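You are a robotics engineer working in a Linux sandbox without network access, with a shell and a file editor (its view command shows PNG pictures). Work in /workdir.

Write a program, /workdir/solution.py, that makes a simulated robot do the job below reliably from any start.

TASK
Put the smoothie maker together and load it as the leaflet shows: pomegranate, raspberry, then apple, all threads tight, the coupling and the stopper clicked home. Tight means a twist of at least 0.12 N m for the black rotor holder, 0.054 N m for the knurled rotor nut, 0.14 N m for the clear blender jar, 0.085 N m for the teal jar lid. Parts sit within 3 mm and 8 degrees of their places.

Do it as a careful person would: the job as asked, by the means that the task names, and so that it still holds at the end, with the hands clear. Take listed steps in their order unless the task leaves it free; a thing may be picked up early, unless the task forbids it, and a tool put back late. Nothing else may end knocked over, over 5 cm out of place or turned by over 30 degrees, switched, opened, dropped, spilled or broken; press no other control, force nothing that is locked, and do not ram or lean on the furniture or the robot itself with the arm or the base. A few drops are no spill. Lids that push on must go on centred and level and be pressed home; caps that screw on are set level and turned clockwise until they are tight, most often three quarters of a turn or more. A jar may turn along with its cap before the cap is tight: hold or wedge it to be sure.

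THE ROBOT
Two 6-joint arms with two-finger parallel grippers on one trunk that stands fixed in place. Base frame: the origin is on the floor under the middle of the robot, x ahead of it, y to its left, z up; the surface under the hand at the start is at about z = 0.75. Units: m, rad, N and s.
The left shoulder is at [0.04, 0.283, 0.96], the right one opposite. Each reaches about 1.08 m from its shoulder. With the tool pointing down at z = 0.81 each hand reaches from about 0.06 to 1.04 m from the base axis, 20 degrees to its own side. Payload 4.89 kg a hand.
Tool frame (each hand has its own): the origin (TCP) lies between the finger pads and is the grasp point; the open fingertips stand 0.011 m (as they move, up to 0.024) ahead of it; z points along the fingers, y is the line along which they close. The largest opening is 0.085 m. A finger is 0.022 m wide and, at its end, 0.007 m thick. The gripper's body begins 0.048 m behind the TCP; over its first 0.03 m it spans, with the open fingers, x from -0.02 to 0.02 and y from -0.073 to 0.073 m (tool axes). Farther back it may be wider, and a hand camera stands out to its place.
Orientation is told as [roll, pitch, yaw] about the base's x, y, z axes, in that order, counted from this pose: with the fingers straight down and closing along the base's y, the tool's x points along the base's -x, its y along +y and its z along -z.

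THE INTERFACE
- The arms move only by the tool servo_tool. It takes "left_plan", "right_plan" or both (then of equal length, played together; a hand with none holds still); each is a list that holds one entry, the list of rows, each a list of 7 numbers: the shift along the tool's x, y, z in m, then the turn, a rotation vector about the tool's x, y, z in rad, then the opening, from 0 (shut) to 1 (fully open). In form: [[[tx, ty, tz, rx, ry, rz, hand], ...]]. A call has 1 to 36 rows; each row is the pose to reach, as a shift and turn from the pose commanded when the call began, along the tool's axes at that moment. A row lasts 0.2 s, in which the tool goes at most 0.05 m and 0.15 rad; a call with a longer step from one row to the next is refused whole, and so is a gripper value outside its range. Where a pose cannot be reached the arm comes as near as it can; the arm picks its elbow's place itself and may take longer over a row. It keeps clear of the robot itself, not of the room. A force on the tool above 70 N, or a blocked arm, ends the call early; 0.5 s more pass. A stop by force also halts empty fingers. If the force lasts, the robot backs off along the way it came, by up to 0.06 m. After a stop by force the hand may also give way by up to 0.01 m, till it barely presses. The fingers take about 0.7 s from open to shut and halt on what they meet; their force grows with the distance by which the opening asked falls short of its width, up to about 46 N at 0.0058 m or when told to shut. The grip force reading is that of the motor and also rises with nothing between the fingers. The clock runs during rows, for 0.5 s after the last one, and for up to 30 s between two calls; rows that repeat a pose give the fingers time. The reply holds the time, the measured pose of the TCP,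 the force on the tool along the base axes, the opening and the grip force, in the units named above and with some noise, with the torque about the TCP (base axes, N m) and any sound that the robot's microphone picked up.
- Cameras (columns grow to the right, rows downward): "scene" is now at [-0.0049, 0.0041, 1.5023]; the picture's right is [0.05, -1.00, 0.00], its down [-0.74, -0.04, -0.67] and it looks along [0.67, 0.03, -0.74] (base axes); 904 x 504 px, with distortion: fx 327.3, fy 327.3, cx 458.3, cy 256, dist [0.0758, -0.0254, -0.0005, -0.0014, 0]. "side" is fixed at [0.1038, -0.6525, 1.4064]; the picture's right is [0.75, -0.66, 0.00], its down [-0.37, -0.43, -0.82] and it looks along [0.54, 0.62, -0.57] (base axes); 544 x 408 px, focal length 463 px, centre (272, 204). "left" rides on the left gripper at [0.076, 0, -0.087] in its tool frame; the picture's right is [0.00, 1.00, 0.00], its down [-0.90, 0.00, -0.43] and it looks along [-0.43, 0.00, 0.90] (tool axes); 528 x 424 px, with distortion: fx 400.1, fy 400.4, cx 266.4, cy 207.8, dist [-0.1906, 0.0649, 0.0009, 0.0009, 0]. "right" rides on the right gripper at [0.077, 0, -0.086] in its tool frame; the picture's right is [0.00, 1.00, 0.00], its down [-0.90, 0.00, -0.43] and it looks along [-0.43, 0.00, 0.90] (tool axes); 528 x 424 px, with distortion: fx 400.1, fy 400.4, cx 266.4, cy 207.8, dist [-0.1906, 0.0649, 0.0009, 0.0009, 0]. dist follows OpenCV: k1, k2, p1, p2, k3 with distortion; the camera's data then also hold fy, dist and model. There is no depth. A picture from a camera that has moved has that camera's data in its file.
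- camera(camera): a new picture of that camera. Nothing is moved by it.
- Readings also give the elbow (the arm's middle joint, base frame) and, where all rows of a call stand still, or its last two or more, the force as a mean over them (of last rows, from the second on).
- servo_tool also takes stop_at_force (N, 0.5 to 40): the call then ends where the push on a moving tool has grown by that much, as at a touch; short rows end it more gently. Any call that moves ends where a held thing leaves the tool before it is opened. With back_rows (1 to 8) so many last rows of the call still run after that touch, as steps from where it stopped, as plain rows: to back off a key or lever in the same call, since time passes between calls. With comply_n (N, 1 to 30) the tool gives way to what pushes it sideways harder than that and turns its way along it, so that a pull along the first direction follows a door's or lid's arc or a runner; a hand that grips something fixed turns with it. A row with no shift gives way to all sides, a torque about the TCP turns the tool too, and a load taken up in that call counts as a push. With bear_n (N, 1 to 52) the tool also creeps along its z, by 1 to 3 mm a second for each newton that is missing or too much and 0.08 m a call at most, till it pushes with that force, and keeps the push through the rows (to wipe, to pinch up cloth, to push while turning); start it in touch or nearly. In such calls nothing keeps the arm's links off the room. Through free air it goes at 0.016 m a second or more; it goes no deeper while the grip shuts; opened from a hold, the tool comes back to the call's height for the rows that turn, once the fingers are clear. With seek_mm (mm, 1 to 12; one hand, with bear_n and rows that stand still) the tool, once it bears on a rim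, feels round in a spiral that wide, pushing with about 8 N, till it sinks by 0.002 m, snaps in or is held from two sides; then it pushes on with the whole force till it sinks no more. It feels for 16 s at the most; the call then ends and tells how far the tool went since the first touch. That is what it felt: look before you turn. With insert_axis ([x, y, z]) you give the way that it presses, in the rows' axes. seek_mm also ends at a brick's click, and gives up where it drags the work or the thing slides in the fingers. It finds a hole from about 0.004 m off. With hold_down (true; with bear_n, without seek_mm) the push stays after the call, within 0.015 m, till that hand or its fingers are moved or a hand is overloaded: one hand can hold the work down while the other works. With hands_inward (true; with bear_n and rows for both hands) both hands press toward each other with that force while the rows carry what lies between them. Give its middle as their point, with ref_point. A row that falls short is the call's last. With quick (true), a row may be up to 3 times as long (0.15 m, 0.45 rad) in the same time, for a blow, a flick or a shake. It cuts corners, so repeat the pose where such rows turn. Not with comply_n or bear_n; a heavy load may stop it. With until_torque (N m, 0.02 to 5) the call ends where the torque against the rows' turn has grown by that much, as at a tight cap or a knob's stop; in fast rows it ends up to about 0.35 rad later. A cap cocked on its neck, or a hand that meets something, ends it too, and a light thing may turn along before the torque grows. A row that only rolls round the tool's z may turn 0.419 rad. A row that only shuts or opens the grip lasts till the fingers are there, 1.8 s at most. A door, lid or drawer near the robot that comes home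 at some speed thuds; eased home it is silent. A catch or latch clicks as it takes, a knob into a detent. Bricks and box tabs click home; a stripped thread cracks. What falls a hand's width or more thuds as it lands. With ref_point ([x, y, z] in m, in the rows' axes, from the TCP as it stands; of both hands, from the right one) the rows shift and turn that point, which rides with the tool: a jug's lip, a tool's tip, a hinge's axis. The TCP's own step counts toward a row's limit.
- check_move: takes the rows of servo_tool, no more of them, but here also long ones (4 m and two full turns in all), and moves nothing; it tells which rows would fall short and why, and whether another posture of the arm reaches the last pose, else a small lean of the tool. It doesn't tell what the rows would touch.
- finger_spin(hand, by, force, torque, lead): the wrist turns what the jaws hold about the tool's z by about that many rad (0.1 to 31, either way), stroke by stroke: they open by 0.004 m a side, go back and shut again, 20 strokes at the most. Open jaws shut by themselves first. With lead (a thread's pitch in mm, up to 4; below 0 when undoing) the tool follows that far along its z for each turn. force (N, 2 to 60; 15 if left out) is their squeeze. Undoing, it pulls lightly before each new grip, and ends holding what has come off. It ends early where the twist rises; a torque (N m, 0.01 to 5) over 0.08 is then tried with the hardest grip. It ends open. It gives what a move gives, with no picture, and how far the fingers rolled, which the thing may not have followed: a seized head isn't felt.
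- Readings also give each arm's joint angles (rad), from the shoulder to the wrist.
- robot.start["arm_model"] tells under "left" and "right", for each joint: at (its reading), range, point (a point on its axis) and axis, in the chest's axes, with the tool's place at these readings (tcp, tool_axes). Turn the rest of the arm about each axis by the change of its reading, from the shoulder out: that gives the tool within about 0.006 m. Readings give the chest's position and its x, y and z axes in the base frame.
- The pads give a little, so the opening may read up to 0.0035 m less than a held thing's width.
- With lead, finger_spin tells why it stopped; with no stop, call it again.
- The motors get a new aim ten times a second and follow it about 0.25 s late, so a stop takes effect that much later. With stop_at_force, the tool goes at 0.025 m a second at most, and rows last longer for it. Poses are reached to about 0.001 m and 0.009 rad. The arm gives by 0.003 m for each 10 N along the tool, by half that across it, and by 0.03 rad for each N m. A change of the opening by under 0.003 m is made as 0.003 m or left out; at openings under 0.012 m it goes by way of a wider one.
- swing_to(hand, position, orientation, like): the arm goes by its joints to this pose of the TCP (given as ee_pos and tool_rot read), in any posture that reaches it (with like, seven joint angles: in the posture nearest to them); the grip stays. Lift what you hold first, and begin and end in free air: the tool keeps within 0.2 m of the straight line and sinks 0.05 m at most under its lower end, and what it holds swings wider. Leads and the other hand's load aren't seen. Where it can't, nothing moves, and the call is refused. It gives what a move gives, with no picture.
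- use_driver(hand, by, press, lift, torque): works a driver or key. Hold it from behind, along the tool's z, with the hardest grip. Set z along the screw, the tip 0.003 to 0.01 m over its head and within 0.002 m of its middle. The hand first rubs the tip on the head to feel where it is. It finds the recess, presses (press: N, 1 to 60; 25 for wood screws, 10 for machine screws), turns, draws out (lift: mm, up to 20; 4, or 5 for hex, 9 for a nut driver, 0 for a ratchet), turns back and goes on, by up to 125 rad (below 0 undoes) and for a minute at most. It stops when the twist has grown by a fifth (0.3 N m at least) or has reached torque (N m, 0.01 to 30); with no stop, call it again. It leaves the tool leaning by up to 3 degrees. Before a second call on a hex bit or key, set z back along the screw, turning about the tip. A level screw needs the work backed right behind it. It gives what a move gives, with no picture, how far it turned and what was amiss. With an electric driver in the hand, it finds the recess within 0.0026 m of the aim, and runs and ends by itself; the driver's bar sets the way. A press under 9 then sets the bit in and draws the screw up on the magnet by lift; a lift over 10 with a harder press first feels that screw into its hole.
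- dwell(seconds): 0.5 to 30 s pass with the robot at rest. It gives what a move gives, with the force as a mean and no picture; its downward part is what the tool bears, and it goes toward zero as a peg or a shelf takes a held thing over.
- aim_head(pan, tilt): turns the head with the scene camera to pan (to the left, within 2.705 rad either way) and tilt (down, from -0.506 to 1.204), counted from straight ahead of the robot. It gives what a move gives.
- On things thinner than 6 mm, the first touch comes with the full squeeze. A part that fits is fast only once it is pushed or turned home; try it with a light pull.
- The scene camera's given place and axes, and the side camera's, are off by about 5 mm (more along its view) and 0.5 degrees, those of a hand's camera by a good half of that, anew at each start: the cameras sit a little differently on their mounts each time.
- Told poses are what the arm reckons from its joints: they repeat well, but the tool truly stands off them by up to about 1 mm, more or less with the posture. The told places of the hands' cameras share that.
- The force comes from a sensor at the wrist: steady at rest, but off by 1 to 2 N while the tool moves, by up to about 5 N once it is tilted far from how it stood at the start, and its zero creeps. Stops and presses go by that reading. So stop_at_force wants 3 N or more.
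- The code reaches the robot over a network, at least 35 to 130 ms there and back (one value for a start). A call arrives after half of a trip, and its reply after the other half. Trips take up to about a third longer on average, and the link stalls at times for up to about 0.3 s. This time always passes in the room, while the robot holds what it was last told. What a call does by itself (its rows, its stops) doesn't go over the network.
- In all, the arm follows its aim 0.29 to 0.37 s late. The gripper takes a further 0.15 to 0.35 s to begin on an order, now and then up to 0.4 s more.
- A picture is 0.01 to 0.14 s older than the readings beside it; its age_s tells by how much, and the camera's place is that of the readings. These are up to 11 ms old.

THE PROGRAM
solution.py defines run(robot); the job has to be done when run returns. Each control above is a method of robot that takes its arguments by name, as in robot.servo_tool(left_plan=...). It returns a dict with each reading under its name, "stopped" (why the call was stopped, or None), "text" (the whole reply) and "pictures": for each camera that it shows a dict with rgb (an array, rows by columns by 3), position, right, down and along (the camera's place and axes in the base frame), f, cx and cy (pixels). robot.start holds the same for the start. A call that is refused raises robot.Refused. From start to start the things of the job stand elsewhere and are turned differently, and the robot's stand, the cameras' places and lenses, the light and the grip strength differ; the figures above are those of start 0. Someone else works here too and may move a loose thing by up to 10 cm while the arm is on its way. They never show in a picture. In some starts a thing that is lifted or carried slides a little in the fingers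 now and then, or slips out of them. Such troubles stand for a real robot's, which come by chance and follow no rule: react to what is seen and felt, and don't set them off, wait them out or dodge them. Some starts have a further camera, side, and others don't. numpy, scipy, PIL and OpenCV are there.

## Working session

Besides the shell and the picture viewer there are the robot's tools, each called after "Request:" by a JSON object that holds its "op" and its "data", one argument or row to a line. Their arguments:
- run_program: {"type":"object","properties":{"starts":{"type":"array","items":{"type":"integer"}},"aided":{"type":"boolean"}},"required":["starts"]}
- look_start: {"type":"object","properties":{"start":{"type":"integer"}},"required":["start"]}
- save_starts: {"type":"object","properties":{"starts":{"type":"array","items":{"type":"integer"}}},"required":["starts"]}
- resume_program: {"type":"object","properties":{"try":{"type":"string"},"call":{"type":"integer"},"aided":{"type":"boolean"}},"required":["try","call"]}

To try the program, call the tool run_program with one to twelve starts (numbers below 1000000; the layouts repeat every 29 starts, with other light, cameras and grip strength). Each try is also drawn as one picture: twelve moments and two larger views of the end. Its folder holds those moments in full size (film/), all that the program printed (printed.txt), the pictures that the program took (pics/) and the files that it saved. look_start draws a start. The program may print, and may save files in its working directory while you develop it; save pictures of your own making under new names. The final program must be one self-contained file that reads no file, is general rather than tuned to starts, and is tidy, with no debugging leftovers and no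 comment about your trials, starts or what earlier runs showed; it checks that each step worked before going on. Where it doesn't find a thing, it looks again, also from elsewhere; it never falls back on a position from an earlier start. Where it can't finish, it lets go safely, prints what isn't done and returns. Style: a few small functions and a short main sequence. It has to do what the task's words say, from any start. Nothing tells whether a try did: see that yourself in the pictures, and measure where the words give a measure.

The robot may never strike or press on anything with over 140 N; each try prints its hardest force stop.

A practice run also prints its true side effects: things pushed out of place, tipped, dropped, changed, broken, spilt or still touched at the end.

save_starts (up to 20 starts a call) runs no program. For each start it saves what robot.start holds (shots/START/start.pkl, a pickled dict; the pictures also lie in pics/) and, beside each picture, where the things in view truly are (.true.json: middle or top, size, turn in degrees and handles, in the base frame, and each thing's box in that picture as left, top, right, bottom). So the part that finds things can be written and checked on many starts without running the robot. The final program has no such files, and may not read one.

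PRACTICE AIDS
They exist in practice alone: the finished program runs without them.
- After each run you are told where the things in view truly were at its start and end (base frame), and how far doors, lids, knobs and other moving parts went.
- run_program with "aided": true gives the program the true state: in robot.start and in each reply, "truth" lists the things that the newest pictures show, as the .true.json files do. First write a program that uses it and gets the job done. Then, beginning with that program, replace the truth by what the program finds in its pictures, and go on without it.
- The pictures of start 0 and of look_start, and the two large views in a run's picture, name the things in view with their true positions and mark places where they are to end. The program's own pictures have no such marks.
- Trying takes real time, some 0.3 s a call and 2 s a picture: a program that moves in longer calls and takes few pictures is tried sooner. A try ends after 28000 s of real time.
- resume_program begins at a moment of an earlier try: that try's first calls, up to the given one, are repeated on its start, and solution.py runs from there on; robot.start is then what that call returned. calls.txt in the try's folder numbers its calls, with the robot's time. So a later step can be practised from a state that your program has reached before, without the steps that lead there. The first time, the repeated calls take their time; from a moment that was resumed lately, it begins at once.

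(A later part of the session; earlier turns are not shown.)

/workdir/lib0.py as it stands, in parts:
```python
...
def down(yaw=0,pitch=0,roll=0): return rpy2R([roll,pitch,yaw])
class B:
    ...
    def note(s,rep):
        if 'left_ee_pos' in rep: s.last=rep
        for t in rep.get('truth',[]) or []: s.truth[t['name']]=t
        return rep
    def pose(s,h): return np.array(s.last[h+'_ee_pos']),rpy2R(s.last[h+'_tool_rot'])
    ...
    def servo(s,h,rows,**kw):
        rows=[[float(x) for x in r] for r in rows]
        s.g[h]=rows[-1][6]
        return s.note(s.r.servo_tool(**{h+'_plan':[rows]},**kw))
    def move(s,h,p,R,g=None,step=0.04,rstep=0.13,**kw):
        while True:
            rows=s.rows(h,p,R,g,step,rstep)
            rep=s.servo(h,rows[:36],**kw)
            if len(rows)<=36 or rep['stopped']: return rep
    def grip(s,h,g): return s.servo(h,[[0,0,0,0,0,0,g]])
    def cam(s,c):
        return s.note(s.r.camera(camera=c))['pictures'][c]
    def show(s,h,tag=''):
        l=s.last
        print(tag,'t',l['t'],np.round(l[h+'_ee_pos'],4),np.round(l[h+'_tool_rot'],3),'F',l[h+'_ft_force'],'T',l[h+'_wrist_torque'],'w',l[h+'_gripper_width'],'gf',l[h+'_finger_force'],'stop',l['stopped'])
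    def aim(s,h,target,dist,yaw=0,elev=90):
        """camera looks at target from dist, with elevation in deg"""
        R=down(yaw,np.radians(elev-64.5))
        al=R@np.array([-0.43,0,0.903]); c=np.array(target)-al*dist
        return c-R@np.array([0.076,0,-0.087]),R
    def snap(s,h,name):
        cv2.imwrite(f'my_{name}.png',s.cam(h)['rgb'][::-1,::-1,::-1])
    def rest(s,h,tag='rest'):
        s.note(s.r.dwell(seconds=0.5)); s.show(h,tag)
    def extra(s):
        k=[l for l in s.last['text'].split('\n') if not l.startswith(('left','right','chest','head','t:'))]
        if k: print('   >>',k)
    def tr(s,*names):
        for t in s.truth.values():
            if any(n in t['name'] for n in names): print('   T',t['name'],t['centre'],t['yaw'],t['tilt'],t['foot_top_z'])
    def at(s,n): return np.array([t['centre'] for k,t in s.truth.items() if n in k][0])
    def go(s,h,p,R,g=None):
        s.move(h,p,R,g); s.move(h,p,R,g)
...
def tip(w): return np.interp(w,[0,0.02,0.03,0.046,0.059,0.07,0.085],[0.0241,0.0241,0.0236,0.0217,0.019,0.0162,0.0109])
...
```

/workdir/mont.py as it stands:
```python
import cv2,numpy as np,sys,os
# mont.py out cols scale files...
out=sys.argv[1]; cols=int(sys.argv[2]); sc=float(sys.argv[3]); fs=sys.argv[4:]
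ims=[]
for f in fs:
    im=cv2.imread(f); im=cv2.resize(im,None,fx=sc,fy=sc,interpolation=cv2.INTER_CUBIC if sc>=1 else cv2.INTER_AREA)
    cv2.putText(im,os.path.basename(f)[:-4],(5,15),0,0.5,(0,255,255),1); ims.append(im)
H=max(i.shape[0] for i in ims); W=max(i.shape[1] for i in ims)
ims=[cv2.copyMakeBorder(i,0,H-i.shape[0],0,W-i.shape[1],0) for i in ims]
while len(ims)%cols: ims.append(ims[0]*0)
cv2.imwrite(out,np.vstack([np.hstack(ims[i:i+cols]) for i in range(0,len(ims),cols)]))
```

Request:
{"op": "resume_program", "data": {
  "try": "008_start0",
  "call": 62,
  "aided": true
}}

```text
start 0: the program ran to its end; ended at 132 s after 31 calls; force stops 0; side effects: mb hub is still touched; picture: runs/009_start0/film.png
truly, at the start (base frame, m): white motor base middle [0.796, -0.031, 0.788], turned -14.0 degrees; pink sealing ring middle [0.774, 0.115, 0.768], turned -65.0 degrees; steel rotor middle [0.856, 0.154, 0.771], turned -65.0 degrees; frozen pomegranate puck middle [0.573, -0.286, 0.763], turned -83.0 degrees; frozen raspberry puck middle [0.577, -0.194, 0.763], turned 115.0 degrees; frozen apple puck middle [0.758, -0.325, 0.763], turned -37.0 degrees; orange drive coupling middle [0.603, 0.046, 0.757], turned 169.0 degrees; black rotor holder middle [0.567, -0.056, 0.777], turned -66.0 degrees; knurled rotor nut middle [0.7, -0.033, 0.756], turned 110.0 degrees; clear blender jar middle [0.545, 0.149, 0.779], turned -173.0 degrees; teal jar lid middle [0.661, 0.112, 0.76], turned 171.0 degrees; white stopper middle [0.65, 0.036, 0.759], turned -17.0 degrees; long white plate middle [0.75, -0.23, 0.753], turned -90.0 degrees; red bottle cap middle [0.63, -0.395, 0.758], turned -90.0 degrees; pink bottle cap middle [0.695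, -0.395, 0.758], turned -90.0 degrees; pomegranate shot bottle middle [0.77, -0.395, 0.79], turned -90.0 degrees
truly, at the end (base frame, m): white motor base middle [0.791, -0.033, 0.788], turned -9.0 degrees; pink sealing ring middle [0.774, 0.115, 0.768], turned -65.0 degrees; steel rotor middle [0.856, 0.154, 0.771], turned -65.0 degrees; frozen pomegranate puck middle [0.573, -0.286, 0.763], turned -83.0 degrees; frozen raspberry puck middle [0.577, -0.194, 0.763], turned 115.0 degrees; frozen apple puck middle [0.758, -0.325, 0.763], turned -37.0 degrees; black rotor holder middle [0.791, -0.033, 0.844], turned 127.0 degrees; knurled rotor nut middle [0.7, -0.033, 0.756], turned 110.0 degrees; clear blender jar middle [0.545, 0.149, 0.779], turned -173.0 degrees; teal jar lid middle [0.661, 0.112, 0.76], turned 171.0 degrees; white stopper middle [0.65, 0.036, 0.759], turned -17.0 degrees; small drying board middle [0.813, 0.134, 0.76], turned -65.0 degrees; long white plate middle [0.75, -0.23, 0.753], turned -90.0 degrees; smoothie maker leaflet middle [0.995, -0.22, 0.883], turned -91.0 degrees; red bottle cap middle [0.63, -0.395, 0.758], turned -90.0 degrees; pink bottle cap middle [0.695, -0.395, 0.758], turned -90.0 degrees
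w0.062 t 110.7 [0.7735 0.1152 0.7832] [0.    0.002 0.   ] F [0.3, 0.3, 0.3] T [-0.04, 0.06, 0.0] w 0.0624 gf 0.1 stop None
   T pink sealing ring [0.774, 0.115, 0.768] -65.0 0 [0.766, 0.771]
w0.058 t 113.1 [0.7735 0.1152 0.7832] [0.    0.002 0.   ] F [0.2, 0.4, 0.3] T [-0.05, 0.05, 0.0] w 0.0588 gf 1.6 stop None
   T pink sealing ring [0.774, 0.115, 0.769] -65.0 0 [0.766, 0.771]
w0.055 t 115.6 [0.7735 0.1152 0.7833] [0.001 0.002 0.   ] F [0.4, 0.2, 0.7] T [-0.01, 0.07, 0.0] w 0.0588 gf 23.3 stop None
   T pink sealing ring [0.774, 0.115, 0.769] -65.0 0 [0.766, 0.771]
w0.052 t 117.9 [0.7735 0.1152 0.7834] [0.001 0.002 0.   ] F [0.2, 0.4, 0.7] T [-0.05, 0.03, 0.0] w 0.0588 gf 44.7 stop None
   T pink sealing ring [0.774, 0.115, 0.769] -65.0 0 [0.766, 0.771]
rest t 122.0 [0.7735 0.1152 0.7835] [0.001 0.002 0.   ] F [0.3, 0.0, 0.5] T [0.0, 0.05, 0.0] w 0.0588 gf 15.9 stop None
   T pink sealing ring [0.774, 0.115, 0.768] -65.0 0 [0.766, 0.771]
   T black rotor holder [0.791, -0.033, 0.844] 127.0 0 [0.816, 0.871]
rest t 127.4 [ 0.7962 -0.0317  0.8898] [-0.002  0.003  0.002] F [0.7, 0.1, 0.1] T [-0.03, 0.11, -0.01] w 0.0569 gf 0.1 stop None
touch t 131.5 [ 0.7967 -0.0317  0.86  ] [ 0.003 -0.002  0.002] F [0.5, 0.3, 0.8] T [-0.04, 0.07, 0.0] w 0.0569 gf 0.1 stop stopped in row 17 (left hand): the force on the tool changed by as much as was asked; the commanded pose now lies on the row's line, as far along as the tool got
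   >> ["stopped in row 17 (left hand): the force on the tool changed by as much as was asked; the commanded pose now lies on the row's line, as far along as the tool got"]
   T pink sealing ring [0.774, 0.115, 0.768] -65.0 0 [0.766, 0.771]
```

```bash
cd /workdir/runs/009_start0; python3 ../../mont.py ../../v/a.png 3 0.9 my_r{0,0.058_,0.055_,0.052_,1,2}.png; cat calls.txt | tail -3
```

```text
91 127.4 s dwell
92 131.5 s servo_tool
93 131.6 s camera
```

View /workdir/v/a.png

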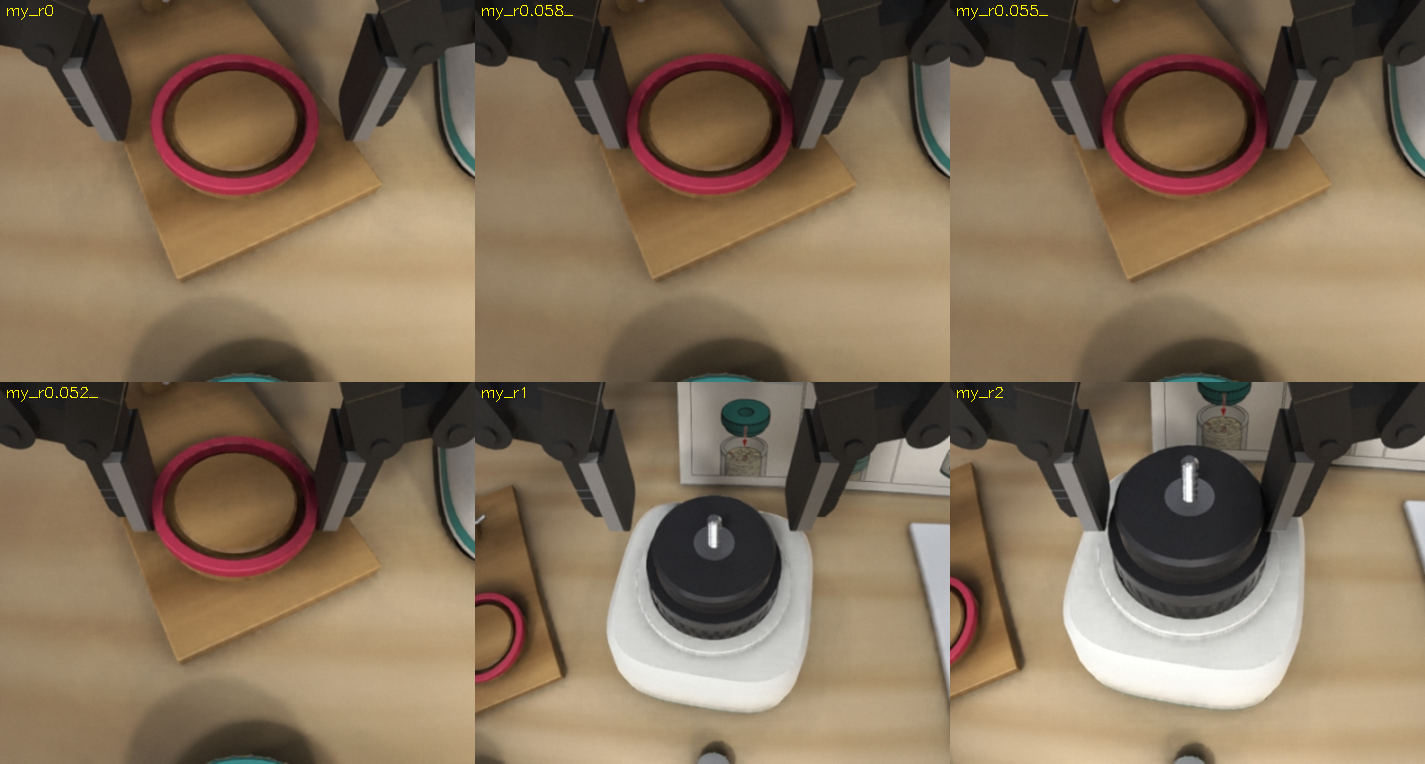

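```bash
cd /workdir; cat >> lib0.py <<'E'
class Log:
    def __init__(s,r): s._r=r; s.start=r.start; s.Refused=r.Refused; s.f=open('log.txt','w',buffering=1); s.n=0
    def __getattr__(s,name):
        fn=getattr(s._r,name)
        def call(**kw):
            rep=fn(**kw); s.n+=1
            hs=[h for h in ('left','right') if h+'_plan' in kw or kw.get('hand')==h] or (['left','right'] if name=='dwell' else [])
            o=' '.join(f'{k}={v}' for k,v in kw.items() if not k.endswith('_plan') and k not in('position','orientation','like'))
            ln=f'{s.n} {name[:6]} {o} '
            if 't' in rep:
                ln+=f"t{rep['t']} "
                for h in hs:
                    if h+'_plan' in kw: ln+=f"n{len(kw[h+'_plan'][0])} g{kw[h+'_plan'][0][-1][6]*85:.0f} "
                    ln+=f"{h[0].upper()} {rep[h+'_ee_pos']} {rep[h+'_tool_rot']} F{rep[h+'_ft_force']} T{rep[h+'_wrist_torque']} w{rep[h+'_gripper_width']} gf{rep[h+'_finger_force']} ".replace(', ',',')
                ln+=str([l[:150] for l in rep['text'].split('\n') if not l.startswith(('left','right','chest','head','t:'))] or '')
            elif name=='check_move': ln+=rep['text']
            s.f.write(ln+'\n'); return rep
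        return call
E
cat > body.py <<'E'
def run(robot):
    robot=Log(robot); b=B(robot); h='right'; R=down()
    b.note(robot.dwell(seconds=0.5)); b.g[h]=0
    p,_=b.pose(h); b.grip(h,0.85); b.cam(h); b.tr('motor'); b.move(h,p+[0,0,0.1],down(1.2)); b.cam(h); b.tr('motor'); b.move(h,[0.6,-0.35,1.05],R)
    h='left'
    b.move(h,[0.774,0.115,0.9],R,g=0.9); b.cam(h); c=b.at('sealing'); b.tr('motor')
    b.go(h,[*c[:2],0.7665+tip(0.058)],R); b.snap(h,'r0'); b.tr('motor')
    for w in (0.062,0.058,0.055,0.052):
        b.grip(h,w/0.085); b.rest(h,f'w{w}'); b.snap(h,f'r{w}_'); b.tr('sealing')
    b.grip(h,0.065/0.085); b.grip(h,0.055/0.085); b.rest(h)
    for k in range(4): b.servo(h,[[0,0,-0.003,0,0,0,b.g[h]]]*2); b.cam(h); b.tr('sealing')
    b.cam('scene'); b.tr('motor')
    bx=b.at('holder')[:2]
    b.move(h,[*c[:2],0.92],R); b.go(h,[*bx,0.89],R); b.snap(h,'r1'); b.tr('sealing','holder'); b.rest(h)
    b.move(h,[*bx,0.84],R,step=0.002,stop_at_force=3); b.show(h,'touch'); b.extra(); b.snap(h,'r2'); b.tr('sealing')
E
cat lib0.py body.py > solution.py
```

```text
(no output)
```

Request:
{"op": "resume_program", "data": {
  "try": "008_start0",
  "call": 62,
  "aided": true
}}

```text
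start 0: the program ran to its end; ended at 136 s after 42 calls; force stops 0; side effects: mb hub is still touched; picture: runs/010_start0/film.png
truly, at the start (base frame, m): white motor base middle [0.796, -0.031, 0.788], turned -14.0 degrees; pink sealing ring middle [0.774, 0.115, 0.768], turned -65.0 degrees; steel rotor middle [0.856, 0.154, 0.771], turned -65.0 degrees; frozen pomegranate puck middle [0.573, -0.286, 0.763], turned -83.0 degrees; frozen raspberry puck middle [0.577, -0.194, 0.763], turned 115.0 degrees; frozen apple puck middle [0.758, -0.325, 0.763], turned -37.0 degrees; orange drive coupling middle [0.603, 0.046, 0.757], turned 169.0 degrees; black rotor holder middle [0.567, -0.056, 0.777], turned -66.0 degrees; knurled rotor nut middle [0.7, -0.033, 0.756], turned 110.0 degrees; clear blender jar middle [0.545, 0.149, 0.779], turned -173.0 degrees; teal jar lid middle [0.661, 0.112, 0.76], turned 171.0 degrees; white stopper middle [0.65, 0.036, 0.759], turned -17.0 degrees; long white plate middle [0.75, -0.23, 0.753], turned -90.0 degrees; red bottle cap middle [0.63, -0.395, 0.758], turned -90.0 degrees; pink bottle cap middle [0.695, -0.395, 0.758], turned -90.0 degrees; pomegranate shot bottle middle [0.77, -0.395, 0.79], turned -90.0 degrees
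truly, at the end (base frame, m): white motor base middle [0.796, -0.032, 0.788], turned -14.0 degrees; pink sealing ring middle [0.774, 0.114, 0.768], turned -65.0 degrees; steel rotor middle [0.856, 0.154, 0.771], turned -65.0 degrees; frozen pomegranate puck middle [0.573, -0.286, 0.763], turned -83.0 degrees; frozen raspberry puck middle [0.577, -0.194, 0.763], turned 115.0 degrees; frozen apple puck middle [0.758, -0.325, 0.763], turned -37.0 degrees; black rotor holder middle [0.796, -0.032, 0.844], turned 122.0 degrees; knurled rotor nut middle [0.7, -0.033, 0.756], turned 110.0 degrees; clear blender jar middle [0.545, 0.149, 0.779], turned -173.0 degrees; teal jar lid middle [0.661, 0.112, 0.76], turned 171.0 degrees; white stopper middle [0.65, 0.036, 0.759], turned -17.0 degrees; small drying board middle [0.813, 0.134, 0.76], turned -65.0 degrees; long white plate middle [0.75, -0.23, 0.753], turned -90.0 degrees; smoothie maker leaflet middle [0.995, -0.22, 0.883], turned -91.0 degrees; red bottle cap middle [0.63, -0.395, 0.758], turned -90.0 degrees; pink bottle cap middle [0.695, -0.395, 0.758], turned -90.0 degrees
   T white motor base [0.796, -0.032, 0.788] -14.0 0 [0.75, 0.826]
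   T white motor base [0.796, -0.032, 0.788] -14.0 0 [0.75, 0.826]
   T white motor base [0.796, -0.032, 0.788] -14.0 0 [0.75, 0.826]
   T white motor base [0.796, -0.032, 0.788] -14.0 0 [0.75, 0.826]
w0.062 t 109.0 [0.7742 0.1148 0.7852] [ 0.    -0.002  0.   ] F [-0.2, 0.4, 0.4] T [-0.05, -0.01, 0.0] w 0.0624 gf 0.1 stop None
   T pink sealing ring [0.774, 0.115, 0.768] -65.0 0 [0.766, 0.771]
w0.058 t 111.4 [0.7742 0.1148 0.7852] [ 0.    -0.002  0.   ] F [0.0, 0.3, 0.3] T [-0.04, 0.0, 0.0] w 0.0588 gf 1.9 stop None
   T pink sealing ring [0.774, 0.115, 0.769] -65.0 2 [0.765, 0.773]
w0.055 t 113.9 [0.7742 0.1148 0.7853] [ 0.    -0.002  0.   ] F [0.1, 0.4, 1.0] T [-0.04, 0.01, 0.01] w 0.0588 gf 23.6 stop None
   T pink sealing ring [0.774, 0.115, 0.769] -65.0 2 [0.765, 0.773]
w0.052 t 116.2 [0.7742 0.1148 0.7854] [ 0.    -0.002  0.   ] F [0.1, 0.4, 0.6] T [-0.03, 0.02, 0.01] w 0.0588 gf 43.9 stop None
   T pink sealing ring [0.774, 0.115, 0.769] -65.0 2 [0.765, 0.773]
rest t 120.3 [0.7742 0.1147 0.7855] [ 0.    -0.002  0.   ] F [0.0, 0.5, 0.7] T [-0.06, 0.0, 0.0] w 0.0588 gf 20.8 stop None
   T pink sealing ring [0.774, 0.115, 0.77] -65.0 1 [0.767, 0.773]
   T pink sealing ring [0.774, 0.114, 0.768] -65.0 0 [0.766, 0.771]
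   T pink sealing ring [0.774, 0.114, 0.768] -65.0 0 [0.766, 0.771]
   T pink sealing ring [0.774, 0.114, 0.768] -65.0 0 [0.766, 0.771]
   T white motor base [0.796, -0.032, 0.788] -14.0 0 [0.75, 0.826]
   T pink sealing ring [0.774, 0.114, 0.768] -65.0 0 [0.766, 0.771]
   T black rotor holder [0.796, -0.032, 0.844] 122.0 0 [0.816, 0.871]
rest t 131.4 [ 0.7963 -0.0314  0.8899] [ 0.    -0.007  0.   ] F [0.3, 0.2, -0.3] T [-0.02, 0.05, 0.0] w 0.0552 gf 0.0 stop None
touch t 135.5 [ 0.7963 -0.0314  0.8601] [ 0.002 -0.002  0.   ] F [0.3, 1.1, 0.1] T [0.0, -0.01, 0.0] w 0.0557 gf 0.4 stop stopped in row 18 (left hand): the force on the tool changed by as much as was asked; the commanded pose now lies on the row's line, as far along as the tool got
   >> ["stopped in row 18 (left hand): the force on the tool changed by as much as was asked; the commanded pose now lies on the row's line, as far along as the tool got"]
   T pink sealing ring [0.774, 0.114, 0.768] -65.0 0 [0.766, 0.771]
```

```bash
cd /workdir/runs/010_start0; python3 ../../mont.py ../../v/a.png 3 0.8 my_r{0,0.058_,0.055_,0.052_,1,2}.png; grep -v camera log.txt | grep -v dwell; head -8 printed.txt
```

```text
2 servo_  t96.6 n1 g72 R [0.7955,-0.0319,0.8502] [-0.003,0.005,1.199] F[0.4,-0.2,-0.4] T[0.04,0.09,-0.01] w0.0725 gf0.1 
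4 servo_  t98.1 n3 g72 R [0.7965,-0.0314,0.9495] [0.005,-0.002,1.199] F[0.5,0.1,-0.1] T[-0.01,0.1,-0.05] w0.0725 gf0.1 
6 servo_  t100.9 n10 g72 R [0.6003,-0.3497,1.0508] [-0.004,-0.007,0.0] F[1.0,0.4,-0.2] T[-0.05,0.16,-0.03] w0.0725 gf0.1 
7 servo_  t104.1 n12 g76 L [0.7737,0.1152,0.8993] [0.002,0.0,0.0] F[1.0,0.2,0.4] T[-0.05,0.15,0.01] w0.0763 gf0.0 
9 servo_  t105.5 n3 g76 L [0.7741,0.1153,0.7863] [0.0,0.0,0.0] F[0.4,0.1,-0.1] T[-0.01,0.06,0.0] w0.0763 gf0.1 
10 servo_  t106.5 n1 g76 L [0.7739,0.1154,0.786] [0.0,-0.002,0.0] F[0.3,0.1,0.0] T[-0.01,0.06,0.01] w0.0763 gf0.1 
12 servo_  t108.0 n1 g62 L [0.7742,0.1148,0.7851] [0.0,-0.002,0.0] F[-0.1,0.2,0.3] T[-0.02,-0.01,0.01] w0.0624 gf0.0 
15 servo_  t110.3 n1 g58 L [0.7742,0.1148,0.7852] [0.0,-0.002,0.0] F[0.1,0.3,0.4] T[-0.04,0.01,0.0] w0.0588 gf1.6 
18 servo_  t112.8 n1 g55 L [0.7742,0.1148,0.7854] [0.0,-0.002,0.0] F[0.0,0.5,0.9] T[-0.06,0.01,0.0] w0.0588 gf23.5 
21 servo_  t115.2 n1 g52 L [0.7742,0.1148,0.7854] [0.0,-0.002,0.0] F[0.0,0.5,0.6] T[-0.06,0.0,0.0] w0.0588 gf44.2 
24 servo_  t117.7 n1 g65 L [0.7742,0.1148,0.7854] [0.0,-0.002,0.0] F[-0.1,0.2,0.4] T[-0.02,0.01,0.0] w0.0655 gf0.2 
25 servo_  t119.3 n1 g55 L [0.7742,0.1148,0.7855] [0.0,-0.002,0.0] F[0.2,0.4,0.7] T[-0.04,0.03,0.0] w0.0588 gf21.1 
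27 servo_  t122.4 n2 g55 L [0.7741,0.1146,0.7884] [0.0,-0.002,0.0] F[1.1,0.4,-0.1] T[-0.05,0.17,-0.01] w0.0581 gf13.4 
29 servo_  t123.4 n2 g55 L [0.7742,0.1146,0.7931] [0.0,-0.004,0.0] F[0.1,0.3,2.9] T[-0.02,0.13,0.0] w0.0451 gf0.0 ['stopped in row 2 (left hand): the held thing left the tool; the commanded pose is now the measured one']
31 servo_  t124.7 n2 g55 L [0.7743,0.1145,0.7964] [0.0,-0.004,0.0] F[0.0,0.5,-0.2] T[-0.05,0.01,-0.01] w0.0552 gf0.1 
33 servo_  t125.9 n2 g55 L [0.7743,0.1146,0.7993] [0.0,-0.004,0.0] F[0.5,0.4,0.2] T[-0.06,0.09,0.0] w0.0552 gf0.0 
36 servo_  t127.7 n4 g55 L [0.7737,0.1154,0.9195] [-0.002,0.002,0.0] F[0.9,0.6,0.0] T[-0.08,0.12,-0.01] w0.0552 gf0.1 
37 servo_  t129.2 n4 g55 L [0.7964,-0.0325,0.8897] [0.0,0.004,0.0] F[0.8,0.3,-0.5] T[-0.06,0.12,-0.01] w0.0552 gf0.1 
38 servo_  t130.2 n1 g55 L [0.7962,-0.0314,0.89] [0.0,-0.007,0.0] F[0.3,0.3,-0.6] T[-0.04,0.05,0.0] w0.0552 gf0.1 
41 servo_ stop_at_force=3 t135.5 n25 g55 L [0.7963,-0.0314,0.8601] [0.002,-0.002,0.0] F[0.3,1.1,0.1] T[0.0,-0.01,0.0] w0.0557 gf0.4 ["stopped in row 18 (left hand): the force on the tool changed by as much as was asked; the commanded pose now lies on the row's line, as far along as t"]
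   T white motor base [0.796, -0.032, 0.788] -14.0 0 [0.75, 0.826]
   T white motor base [0.796, -0.032, 0.788] -14.0 0 [0.75, 0.826]
   T white motor base [0.796, -0.032, 0.788] -14.0 0 [0.75, 0.826]
   T white motor base [0.796, -0.032, 0.788] -14.0 0 [0.75, 0.826]
w0.062 t 109.0 [0.7742 0.1148 0.7852] [ 0.    -0.002  0.   ] F [-0.2, 0.4, 0.4] T [-0.05, -0.01, 0.0] w 0.0624 gf 0.1 stop None
   T pink sealing ring [0.774, 0.115, 0.768] -65.0 0 [0.766, 0.771]
w0.058 t 111.4 [0.7742 0.1148 0.7852] [ 0.    -0.002  0.   ] F [0.0, 0.3, 0.3] T [-0.04, 0.0, 0.0] w 0.0588 gf 1.9 stop None
   T pink sealing ring [0.774, 0.115, 0.769] -65.0 2 [0.765, 0.773]
```

View /workdir/v/a.png

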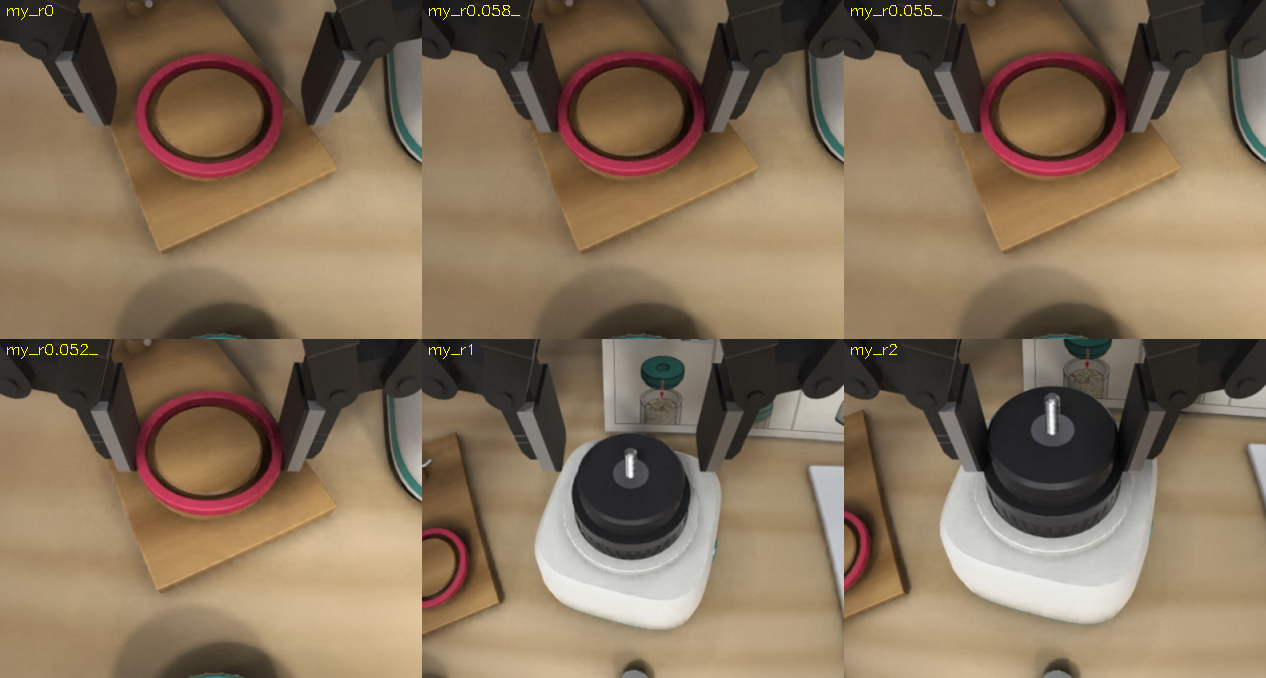

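```bash
cd /workdir; cat > body.py <<'E'
def run(robot):
    robot=Log(robot); b=B(robot); h='left'; R=down()
    b.note(robot.dwell(seconds=0.5)); b.g[h]=0.9
    c=np.array([0.774,0.115])
    for w in (0.058,0.057,0.050,0.040):
        b.go(h,[*c[:2],0.7663+tip(0.058)],R,g=0.066/0.085)
        b.grip(h,w/0.085); b.rest(h,f'w{w}')
        for k in range(4): b.servo(h,[[0,0,-0.002,0,0,0,b.g[h]]]*2); b.show(h)
        b.move(h,[*c,0.81],R); b.snap(h,f'r{w}_'); b.tr('sealing'); b.show(h)
        if w<0.055:
            for w2 in (0.054,0.0575):
                b.grip(h,w2/0.085);b.rest(h); b.snap(h,f'r{w}_{w2}'); b.tr('sealing')
        b.go(h,[*c[:2],0.769+tip(0.058)],R)
        b.grip(h,0.066/0.085); b.cam(h); b.tr('sealing')
E
cat lib0.py body.py > solution.py
```

```text
(no output)
```

Request:
{"op": "resume_program", "data": {
  "try": "010_start0",
  "call": 73,
  "aided": true
}}

```text
start 0: the program ran to its end; ended at 178 s after 69 calls; force stops 0; side effects: none; picture: runs/011_start0/film.png
truly, at the start (base frame, m): white motor base middle [0.796, -0.031, 0.788], turned -14.0 degrees; pink sealing ring middle [0.774, 0.115, 0.768], turned -65.0 degrees; steel rotor middle [0.856, 0.154, 0.771], turned -65.0 degrees; frozen pomegranate puck middle [0.573, -0.286, 0.763], turned -83.0 degrees; frozen raspberry puck middle [0.577, -0.194, 0.763], turned 115.0 degrees; frozen apple puck middle [0.758, -0.325, 0.763], turned -37.0 degrees; orange drive coupling middle [0.603, 0.046, 0.757], turned 169.0 degrees; black rotor holder middle [0.567, -0.056, 0.777], turned -66.0 degrees; knurled rotor nut middle [0.7, -0.033, 0.756], turned 110.0 degrees; clear blender jar middle [0.545, 0.149, 0.779], turned -173.0 degrees; teal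 jar lid middle [0.661, 0.112, 0.76], turned 171.0 degrees; white stopper middle [0.65, 0.036, 0.759], turned -17.0 degrees; long white plate middle [0.75, -0.23, 0.753], turned -90.0 degrees; red bottle cap middle [0.63, -0.395, 0.758], turned -90.0 degrees; pink bottle cap middle [0.695, -0.395, 0.758], turned -90.0 degrees; pomegranate shot bottle middle [0.77, -0.395, 0.79], turned -90.0 degrees
truly, at the end (base frame, m): white motor base middle [0.796, -0.032, 0.788], turned -14.0 degrees; pink sealing ring middle [0.776, 0.107, 0.768], turned -66.0 degrees; steel rotor middle [0.851, 0.15, 0.771], turned -65.0 degrees; frozen pomegranate puck middle [0.573, -0.286, 0.763], turned -83.0 degrees; frozen raspberry puck middle [0.577, -0.194, 0.763], turned 115.0 degrees; frozen apple puck middle [0.758, -0.325, 0.763], turned -37.0 degrees; black rotor holder middle [0.796, -0.032, 0.844], turned 122.0 degrees; knurled rotor nut middle [0.7, -0.033, 0.756], turned 110.0 degrees; clear blender jar middle [0.545, 0.149, 0.779], turned -173.0 degrees; teal jar lid middle [0.661, 0.112, 0.76], turned 171.0 degrees; white stopper middle [0.65, 0.036, 0.759], turned -17.0 degrees; small drying board middle [0.811, 0.132, 0.76], turned -65.0 degrees; red bottle cap middle [0.63, -0.395, 0.758], turned -90.0 degrees; pink bottle cap middle [0.695, -0.395, 0.758], turned -90.0 degrees; pink bottle cap middle [0.63, -0.465, 0.758], turned -90.0 degrees; pomegranate shot bottle middle [0.77, -0.395, 0.79], turned -90.0 degrees
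e
 t 144.8 [0.7735 0.115  0.7872] [-0.005  0.003  0.005] F [0.4, 0.2, -0.2] T [-0.03, 0.06, -0.01] w 0.0576 gf 33.7 stop None
 t 146.6 [0.7734 0.115  0.7891] [-0.005  0.003  0.005] F [0.4, 0.0, 0.1] T [0.0, 0.06, 0.0] w 0.0528 gf 15.8 stop None
 t 147.7 [0.7734 0.1147 0.791 ] [-0.005  0.003  0.005] F [0.5, 0.0, -0.5] T [0.0, 0.07, -0.01] w 0.0485 gf 0.1 stop stopped in row 2 (left hand): the held thing left the tool; the commanded pose is now the measured one
 t 148.9 [0.7735 0.1147 0.7932] [-0.005  0.003  0.005] F [0.6, 0.2, -0.1] T [-0.04, 0.09, 0.0] w 0.0485 gf 0.1 stop None
   T pink sealing ring [0.774, 0.109, 0.769] -65.0 13 [0.757, 0.78]
 t 149.8 [0.7743 0.1149 0.8094] [-0.005  0.003  0.005] F [-0.1, 0.2, -0.8] T [-0.04, -0.02, -0.02] w 0.0485 gf 0.0 stop None
rest t 152.4 [0.7744 0.1148 0.8096] [0.    0.004 0.   ] F [0.2, 0.0, -0.5] T [0.0, 0.03, -0.02] w 0.0545 gf 0.0 stop None
   T pink sealing ring [0.774, 0.109, 0.769] -65.0 13 [0.757, 0.78]
rest t 155.2 [0.7744 0.1148 0.8096] [0.    0.004 0.   ] F [-0.1, 0.1, -0.7] T [-0.01, 0.0, -0.01] w 0.0576 gf 0.1 stop None
   T pink sealing ring [0.774, 0.109, 0.769] -65.0 13 [0.757, 0.78]
   T pink sealing ring [0.774, 0.109, 0.769] -65.0 13 [0.757, 0.78]
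w0.04 t 163.2 [0.7743 0.1155 0.7885] [-0.004  0.002 -0.003] F [-1.0, 0.9, 7.1] T [0.27, 0.09, -0.08] w 0.0437 gf 21.9 stop None
 t 164.4 [0.7744 0.1155 0.7885] [-0.004  0.002 -0.003] F [0.0, 0.4, 2.8] T [-0.16, 0.02, -0.09] w 0.0437 gf 21.5 stop None
 t 165.6 [0.7741 0.1157 0.7892] [-0.004  0.004  0.   ] F [0.5, 0.3, -0.7] T [-0.07, 0.1, -0.01] w 0.0437 gf 21.9 stop None
 t 166.7 [0.7737 0.1155 0.7914] [-0.004  0.004  0.   ] F [0.9, 0.0, -1.4] T [-0.02, 0.16, -0.01] w 0.0437 gf 21.5 stop None
 t 167.9 [0.774  0.1157 0.7933] [-0.004  0.004  0.   ] F [-0.1, 0.3, -1.2] T [-0.06, 0.02, -0.01] w 0.0437 gf 21.6 stop None
   T pink sealing ring [0.775, 0.106, 0.79] -64.0 15 [0.777, 0.802]
 t 168.9 [0.7737 0.1144 0.8104] [ 0.005 -0.004  0.   ] F [0.3, 0.2, -0.7] T [-0.04, 0.08, -0.01] w 0.0437 gf 21.5 stop None
rest t 171.4 [0.7737 0.1144 0.8105] [ 0.005 -0.004  0.   ] F [0.5, 0.0, 0.2] T [0.01, 0.08, -0.01] w 0.054 gf 0.1 stop None
   T pink sealing ring [0.776, 0.107, 0.768] -66.0 14 [0.759, 0.778]
rest t 174.2 [0.7737 0.1144 0.8105] [ 0.005 -0.004  0.   ] F [0.5, 0.3, 0.0] T [-0.04, 0.08, -0.01] w 0.0581 gf 0.1 stop None
   T pink sealing ring [0.776, 0.107, 0.768] -66.0 14 [0.759, 0.778]
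   T pink sealing ring [0.776, 0.107, 0.768] -66.0 14 [0.759, 0.778]
```

```bash
cd /workdir/runs/011_start0; python3 ../../mont.py ../../v/a.png 4 0.7 my_r*.png; sed -E 's/\[[^]]*\] F.* w / w /' printed.txt | cut -c1-110
```

```text
w0.058 t 112.7 [0.7742 0.1153 0.785 ]  w 0.0588 gf 1.7 stop None
 t 113.9 [0.774  0.1152 0.787 ]  w 0.0588 gf 2.2 stop None
 t 115.0 [0.7742 0.1152 0.789 ]  w 0.0588 gf 1.7 stop None
 t 116.2 [0.7738 0.1153 0.7913]  w 0.0583 gf 0.1 stop None
 t 117.3 [0.7741 0.1154 0.7929]  w 0.0583 gf 0.2 stop None
   T pink sealing ring [0.774, 0.115, 0.768] -65.0 0 [0.766, 0.771]
 t 118.3 [0.774  0.1142 0.8106]  w 0.0583 gf 0.1 stop None
   T pink sealing ring [0.774, 0.115, 0.768] -65.0 0 [0.766, 0.771]
w0.057 t 127.2 [0.7744 0.1149 0.7853]  w 0.0588 gf 9.9 stop None
 t 129.3 [0.774  0.1148 0.7872]  w 0.0588 gf 9.7 stop None
 t 130.2 [0.7741 0.1148 0.7893]  w 0.0571 gf 3.3 stop stopped in row 2 (left hand): the held thing left the to
 t 131.4 [0.774  0.1148 0.7913]  w 0.0559 gf 0.1 stop None
 t 132.6 [0.7741 0.1147 0.7935]  w 0.0559 gf 0.1 stop None
   T pink sealing ring [0.774, 0.114, 0.768] -65.0 0 [0.766, 0.771]
 t 133.5 [0.7736 0.1146 0.8092]  w 0.0559 gf 0.0 stop None
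   T pink sealing ring [0.774, 0.114, 0.768] -65.0 0 [0.766, 0.771]
w0.05 t 142.9 [0.7736 0.1149 0.7853]  w 0.0588 gf 45.5 stop None
 t 144.8 [0.7735 0.115  0.7872]  w 0.0576 gf 33.7 stop None
 t 146.6 [0.7734 0.115  0.7891]  w 0.0528 gf 15.8 stop None
 t 147.7 [0.7734 0.1147 0.791 ]  w 0.0485 gf 0.1 stop stopped in row 2 (left hand): the held thing left the to
 t 148.9 [0.7735 0.1147 0.7932]  w 0.0485 gf 0.1 stop None
   T pink sealing ring [0.774, 0.109, 0.769] -65.0 13 [0.757, 0.78]
 t 149.8 [0.7743 0.1149 0.8094]  w 0.0485 gf 0.0 stop None
rest t 152.4 [0.7744 0.1148 0.8096]  w 0.0545 gf 0.0 stop None
   T pink sealing ring [0.774, 0.109, 0.769] -65.0 13 [0.757, 0.78]
rest t 155.2 [0.7744 0.1148 0.8096]  w 0.0576 gf 0.1 stop None
   T pink sealing ring [0.774, 0.109, 0.769] -65.0 13 [0.757, 0.78]
   T pink sealing ring [0.774, 0.109, 0.769] -65.0 13 [0.757, 0.78]
w0.04 t 163.2 [0.7743 0.1155 0.7885]  w 0.0437 gf 21.9 stop None
 t 164.4 [0.7744 0.1155 0.7885]  w 0.0437 gf 21.5 stop None
 t 165.6 [0.7741 0.1157 0.7892]  w 0.0437 gf 21.9 stop None
 t 166.7 [0.7737 0.1155 0.7914]  w 0.0437 gf 21.5 stop None
 t 167.9 [0.774  0.1157 0.7933]  w 0.0437 gf 21.6 stop None
   T pink sealing ring [0.775, 0.106, 0.79] -64.0 15 [0.777, 0.802]
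 t 168.9 [0.7737 0.1144 0.8104]  w 0.0437 gf 21.5 stop None
rest t 171.4 [0.7737 0.1144 0.8105]  w 0.054 gf 0.1 stop None
   T pink sealing ring [0.776, 0.107, 0.768] -66.0 14 [0.759, 0.778]
rest t 174.2 [0.7737 0.1144 0.8105]  w 0.0581 gf 0.1 stop None
   T pink sealing ring [0.776, 0.107, 0.768] -66.0 14 [0.759, 0.778]
   T pink sealing ring [0.776, 0.107, 0.768] -66.0 14 [0.759, 0.778]
```

View /workdir/v/a.png

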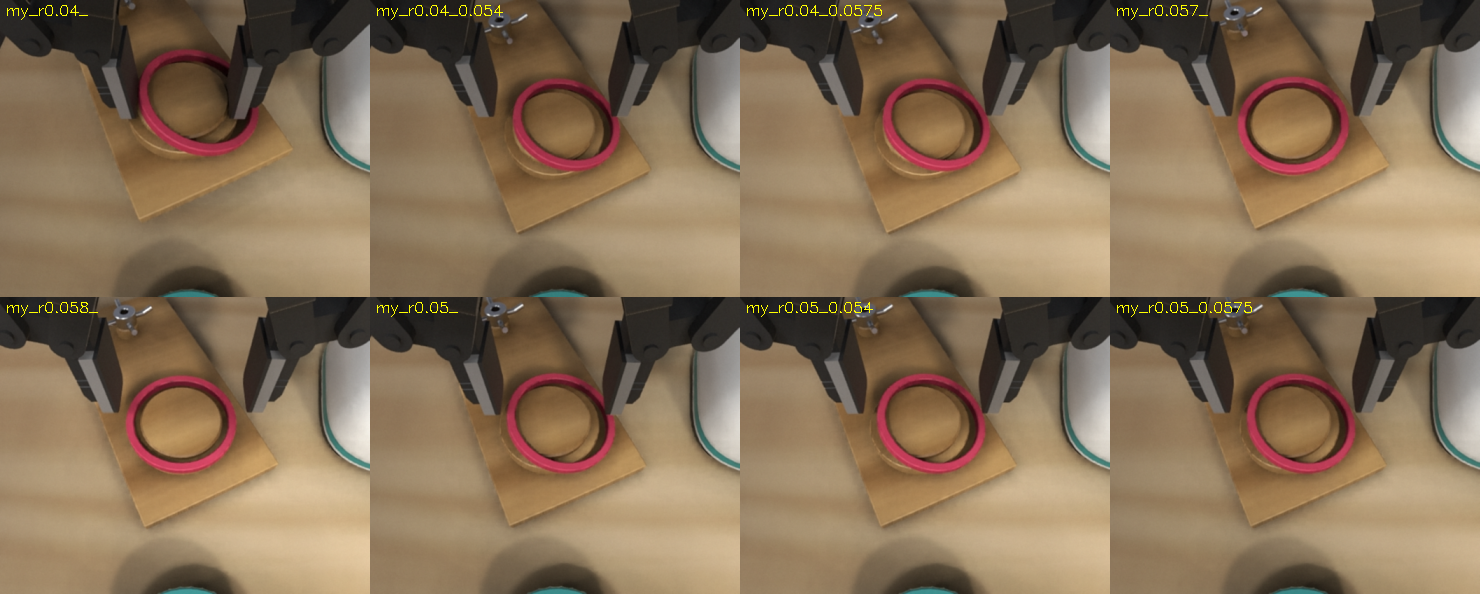

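```bash
cd /workdir; cat > body.py <<'E'
def run(robot):
    robot=Log(robot); b=B(robot); h='left'; R=down()
    b.note(robot.dwell(seconds=0.5)); b.g[h]=0.9; b.g['right']=1
    c=np.array([0.774,0.115])
    p,Rr=b.aim('right',[0.774,0.115,0.77],0.27,0.5,20)
    b.move('right',p+[0,0,0.1],Rr,g=1); b.move('right',p,Rr)
    b.go(h,[*c[:2],0.7663+tip(0.058)],R,g=0.066/0.085)
    b.snap('right','s0')
    b.grip(h,0); b.rest(h); b.snap('right','s1'); b.snap(h,'l1')
    for k in range(5):
        b.servo(h,[[0,0,-0.0015,0,0,0,b.g[h]]]*2); b.show(h); b.snap('right',f's{k+2}'); b.snap(h,f'l{k+2}'); b.tr('sealing','board')
E
cat lib0.py body.py > solution.py
```

```text
(no output)
```

Request:
{"op": "resume_program", "data": {
  "try": "010_start0",
  "call": 73,
  "aided": true
}}

```text
start 0: the program ran to its end; ended at 126 s after 25 calls; force stops 0; side effects: mb stand is still touched; mb seal is still touched; picture: runs/012_start0/film.png
truly, at the start (base frame, m): white motor base middle [0.796, -0.031, 0.788], turned -14.0 degrees; pink sealing ring middle [0.774, 0.115, 0.768], turned -65.0 degrees; steel rotor middle [0.856, 0.154, 0.771], turned -65.0 degrees; frozen pomegranate puck middle [0.573, -0.286, 0.763], turned -83.0 degrees; frozen raspberry puck middle [0.577, -0.194, 0.763], turned 115.0 degrees; frozen apple puck middle [0.758, -0.325, 0.763], turned -37.0 degrees; orange drive coupling middle [0.603, 0.046, 0.757], turned 169.0 degrees; black rotor holder middle [0.567, -0.056, 0.777], turned -66.0 degrees; knurled rotor nut middle [0.7, -0.033, 0.756], turned 110.0 degrees; clear blender jar middle [0.545, 0.149, 0.779], turned -173.0 degrees; teal jar lid middle [0.661, 0.112, 0.76], turned 171.0 degrees; white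 stopper middle [0.65, 0.036, 0.759], turned -17.0 degrees; long white plate middle [0.75, -0.23, 0.753], turned -90.0 degrees; red bottle cap middle [0.63, -0.395, 0.758], turned -90.0 degrees; pink bottle cap middle [0.695, -0.395, 0.758], turned -90.0 degrees; pomegranate shot bottle middle [0.77, -0.395, 0.79], turned -90.0 degrees
truly, at the end (base frame, m): white motor base middle [0.796, -0.032, 0.788], turned -14.0 degrees; pink sealing ring middle [0.776, 0.115, 0.772], turned -68.0 degrees; steel rotor middle [0.857, 0.162, 0.771], turned -67.0 degrees; frozen pomegranate puck middle [0.573, -0.286, 0.763], turned -83.0 degrees; frozen raspberry puck middle [0.577, -0.194, 0.763], turned 115.0 degrees; frozen apple puck middle [0.758, -0.325, 0.763], turned -37.0 degrees; black rotor holder middle [0.796, -0.032, 0.844], turned 122.0 degrees; knurled rotor nut middle [0.7, -0.033, 0.756], turned 110.0 degrees; clear blender jar middle [0.545, 0.149, 0.779], turned -173.0 degrees; teal jar lid middle [0.661, 0.112, 0.76], turned 171.0 degrees; white stopper middle [0.65, 0.036, 0.759], turned -17.0 degrees; small drying board middle [0.814, 0.137, 0.76], turned -65.0 degrees; long white plate middle [0.75, -0.23, 0.753], turned -90.0 degrees; smoothie maker leaflet middle [0.995, -0.22, 0.883], turned -91.0 degrees
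rest t 117.8 [0.774  0.1149 0.7853] [-0.002  0.007  0.   ] F [0.6, 0.8, 0.3] T [-0.1, 0.09, 0.01] w 0.0588 gf 45.2 stop None
 t 119.2 [0.7743 0.1149 0.7864] [-0.002  0.007  0.   ] F [0.9, 0.7, -0.4] T [-0.11, 0.12, 0.0] w 0.0576 gf 36.8 stop None
   T pink sealing ring [0.774, 0.115, 0.77] -65.0 0 [0.767, 0.772]
   T small drying board [0.813, 0.134, 0.76] -65.0 0 [0.75, 0.77]
 t 121.6 [0.7749 0.115  0.794 ] [ 0.002  0.    -0.001] F [0.0, 1.0, 11.2] T [0.01, 0.03, -0.01] w 0.0271 gf 45.4 stop None
   T pink sealing ring [0.776, 0.115, 0.772] -68.0 1 [0.769, 0.775]
   T small drying board [0.814, 0.137, 0.76] -65.0 0 [0.75, 0.77]
 t 123.0 [0.7749 0.1151 0.794 ] [ 0.     0.    -0.001] F [0.5, 1.0, 9.2] T [0.02, -0.01, 0.0] w 0.0271 gf 44.8 stop None
   T pink sealing ring [0.776, 0.115, 0.772] -68.0 1 [0.77, 0.775]
   T small drying board [0.814, 0.137, 0.76] -65.0 0 [0.75, 0.77]
 t 124.4 [0.7749 0.1151 0.7941] [ 0.     0.    -0.001] F [1.7, 0.6, 5.7] T [-0.01, -0.01, 0.0] w 0.0271 gf 44.5 stop None
   T pink sealing ring [0.776, 0.115, 0.772] -68.0 1 [0.77, 0.775]
   T small drying board [0.814, 0.137, 0.76] -65.0 0 [0.75, 0.77]
 t 125.7 [0.7749 0.1151 0.7941] [ 0.002  0.002 -0.001] F [2.3, 0.3, 3.6] T [0.02, -0.01, -0.02] w 0.0271 gf 44.3 stop None
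   T pink sealing ring [0.776, 0.115, 0.772] -68.0 1 [0.77, 0.775]
   T small drying board [0.814, 0.137, 0.76] -65.0 0 [0.75, 0.77]
```

```bash
cd /workdir/runs/012_start0; python3 -c "
import cv2,numpy as np
A=[cv2.resize(cv2.imread(f'my_s{k}.png')[150:260,180:345],None,fx=2.4,fy=2.4,interpolation=cv2.INTER_CUBIC) for k in (0,1,2,3,4,6)]
B=[cv2.resize(cv2.imread(f'my_l{k}.png')[20:240,100:430],None,fx=1.2,fy=1.2,interpolation=cv2.INTER_CUBIC) for k in (1,2,3,4,5,6)]
A+=B
cv2.imwrite('../../v/a.png',np.vstack([np.hstack(A[i:i+3]) for i in (0,3,6,9)]))
"
```

```text
(no output)
```

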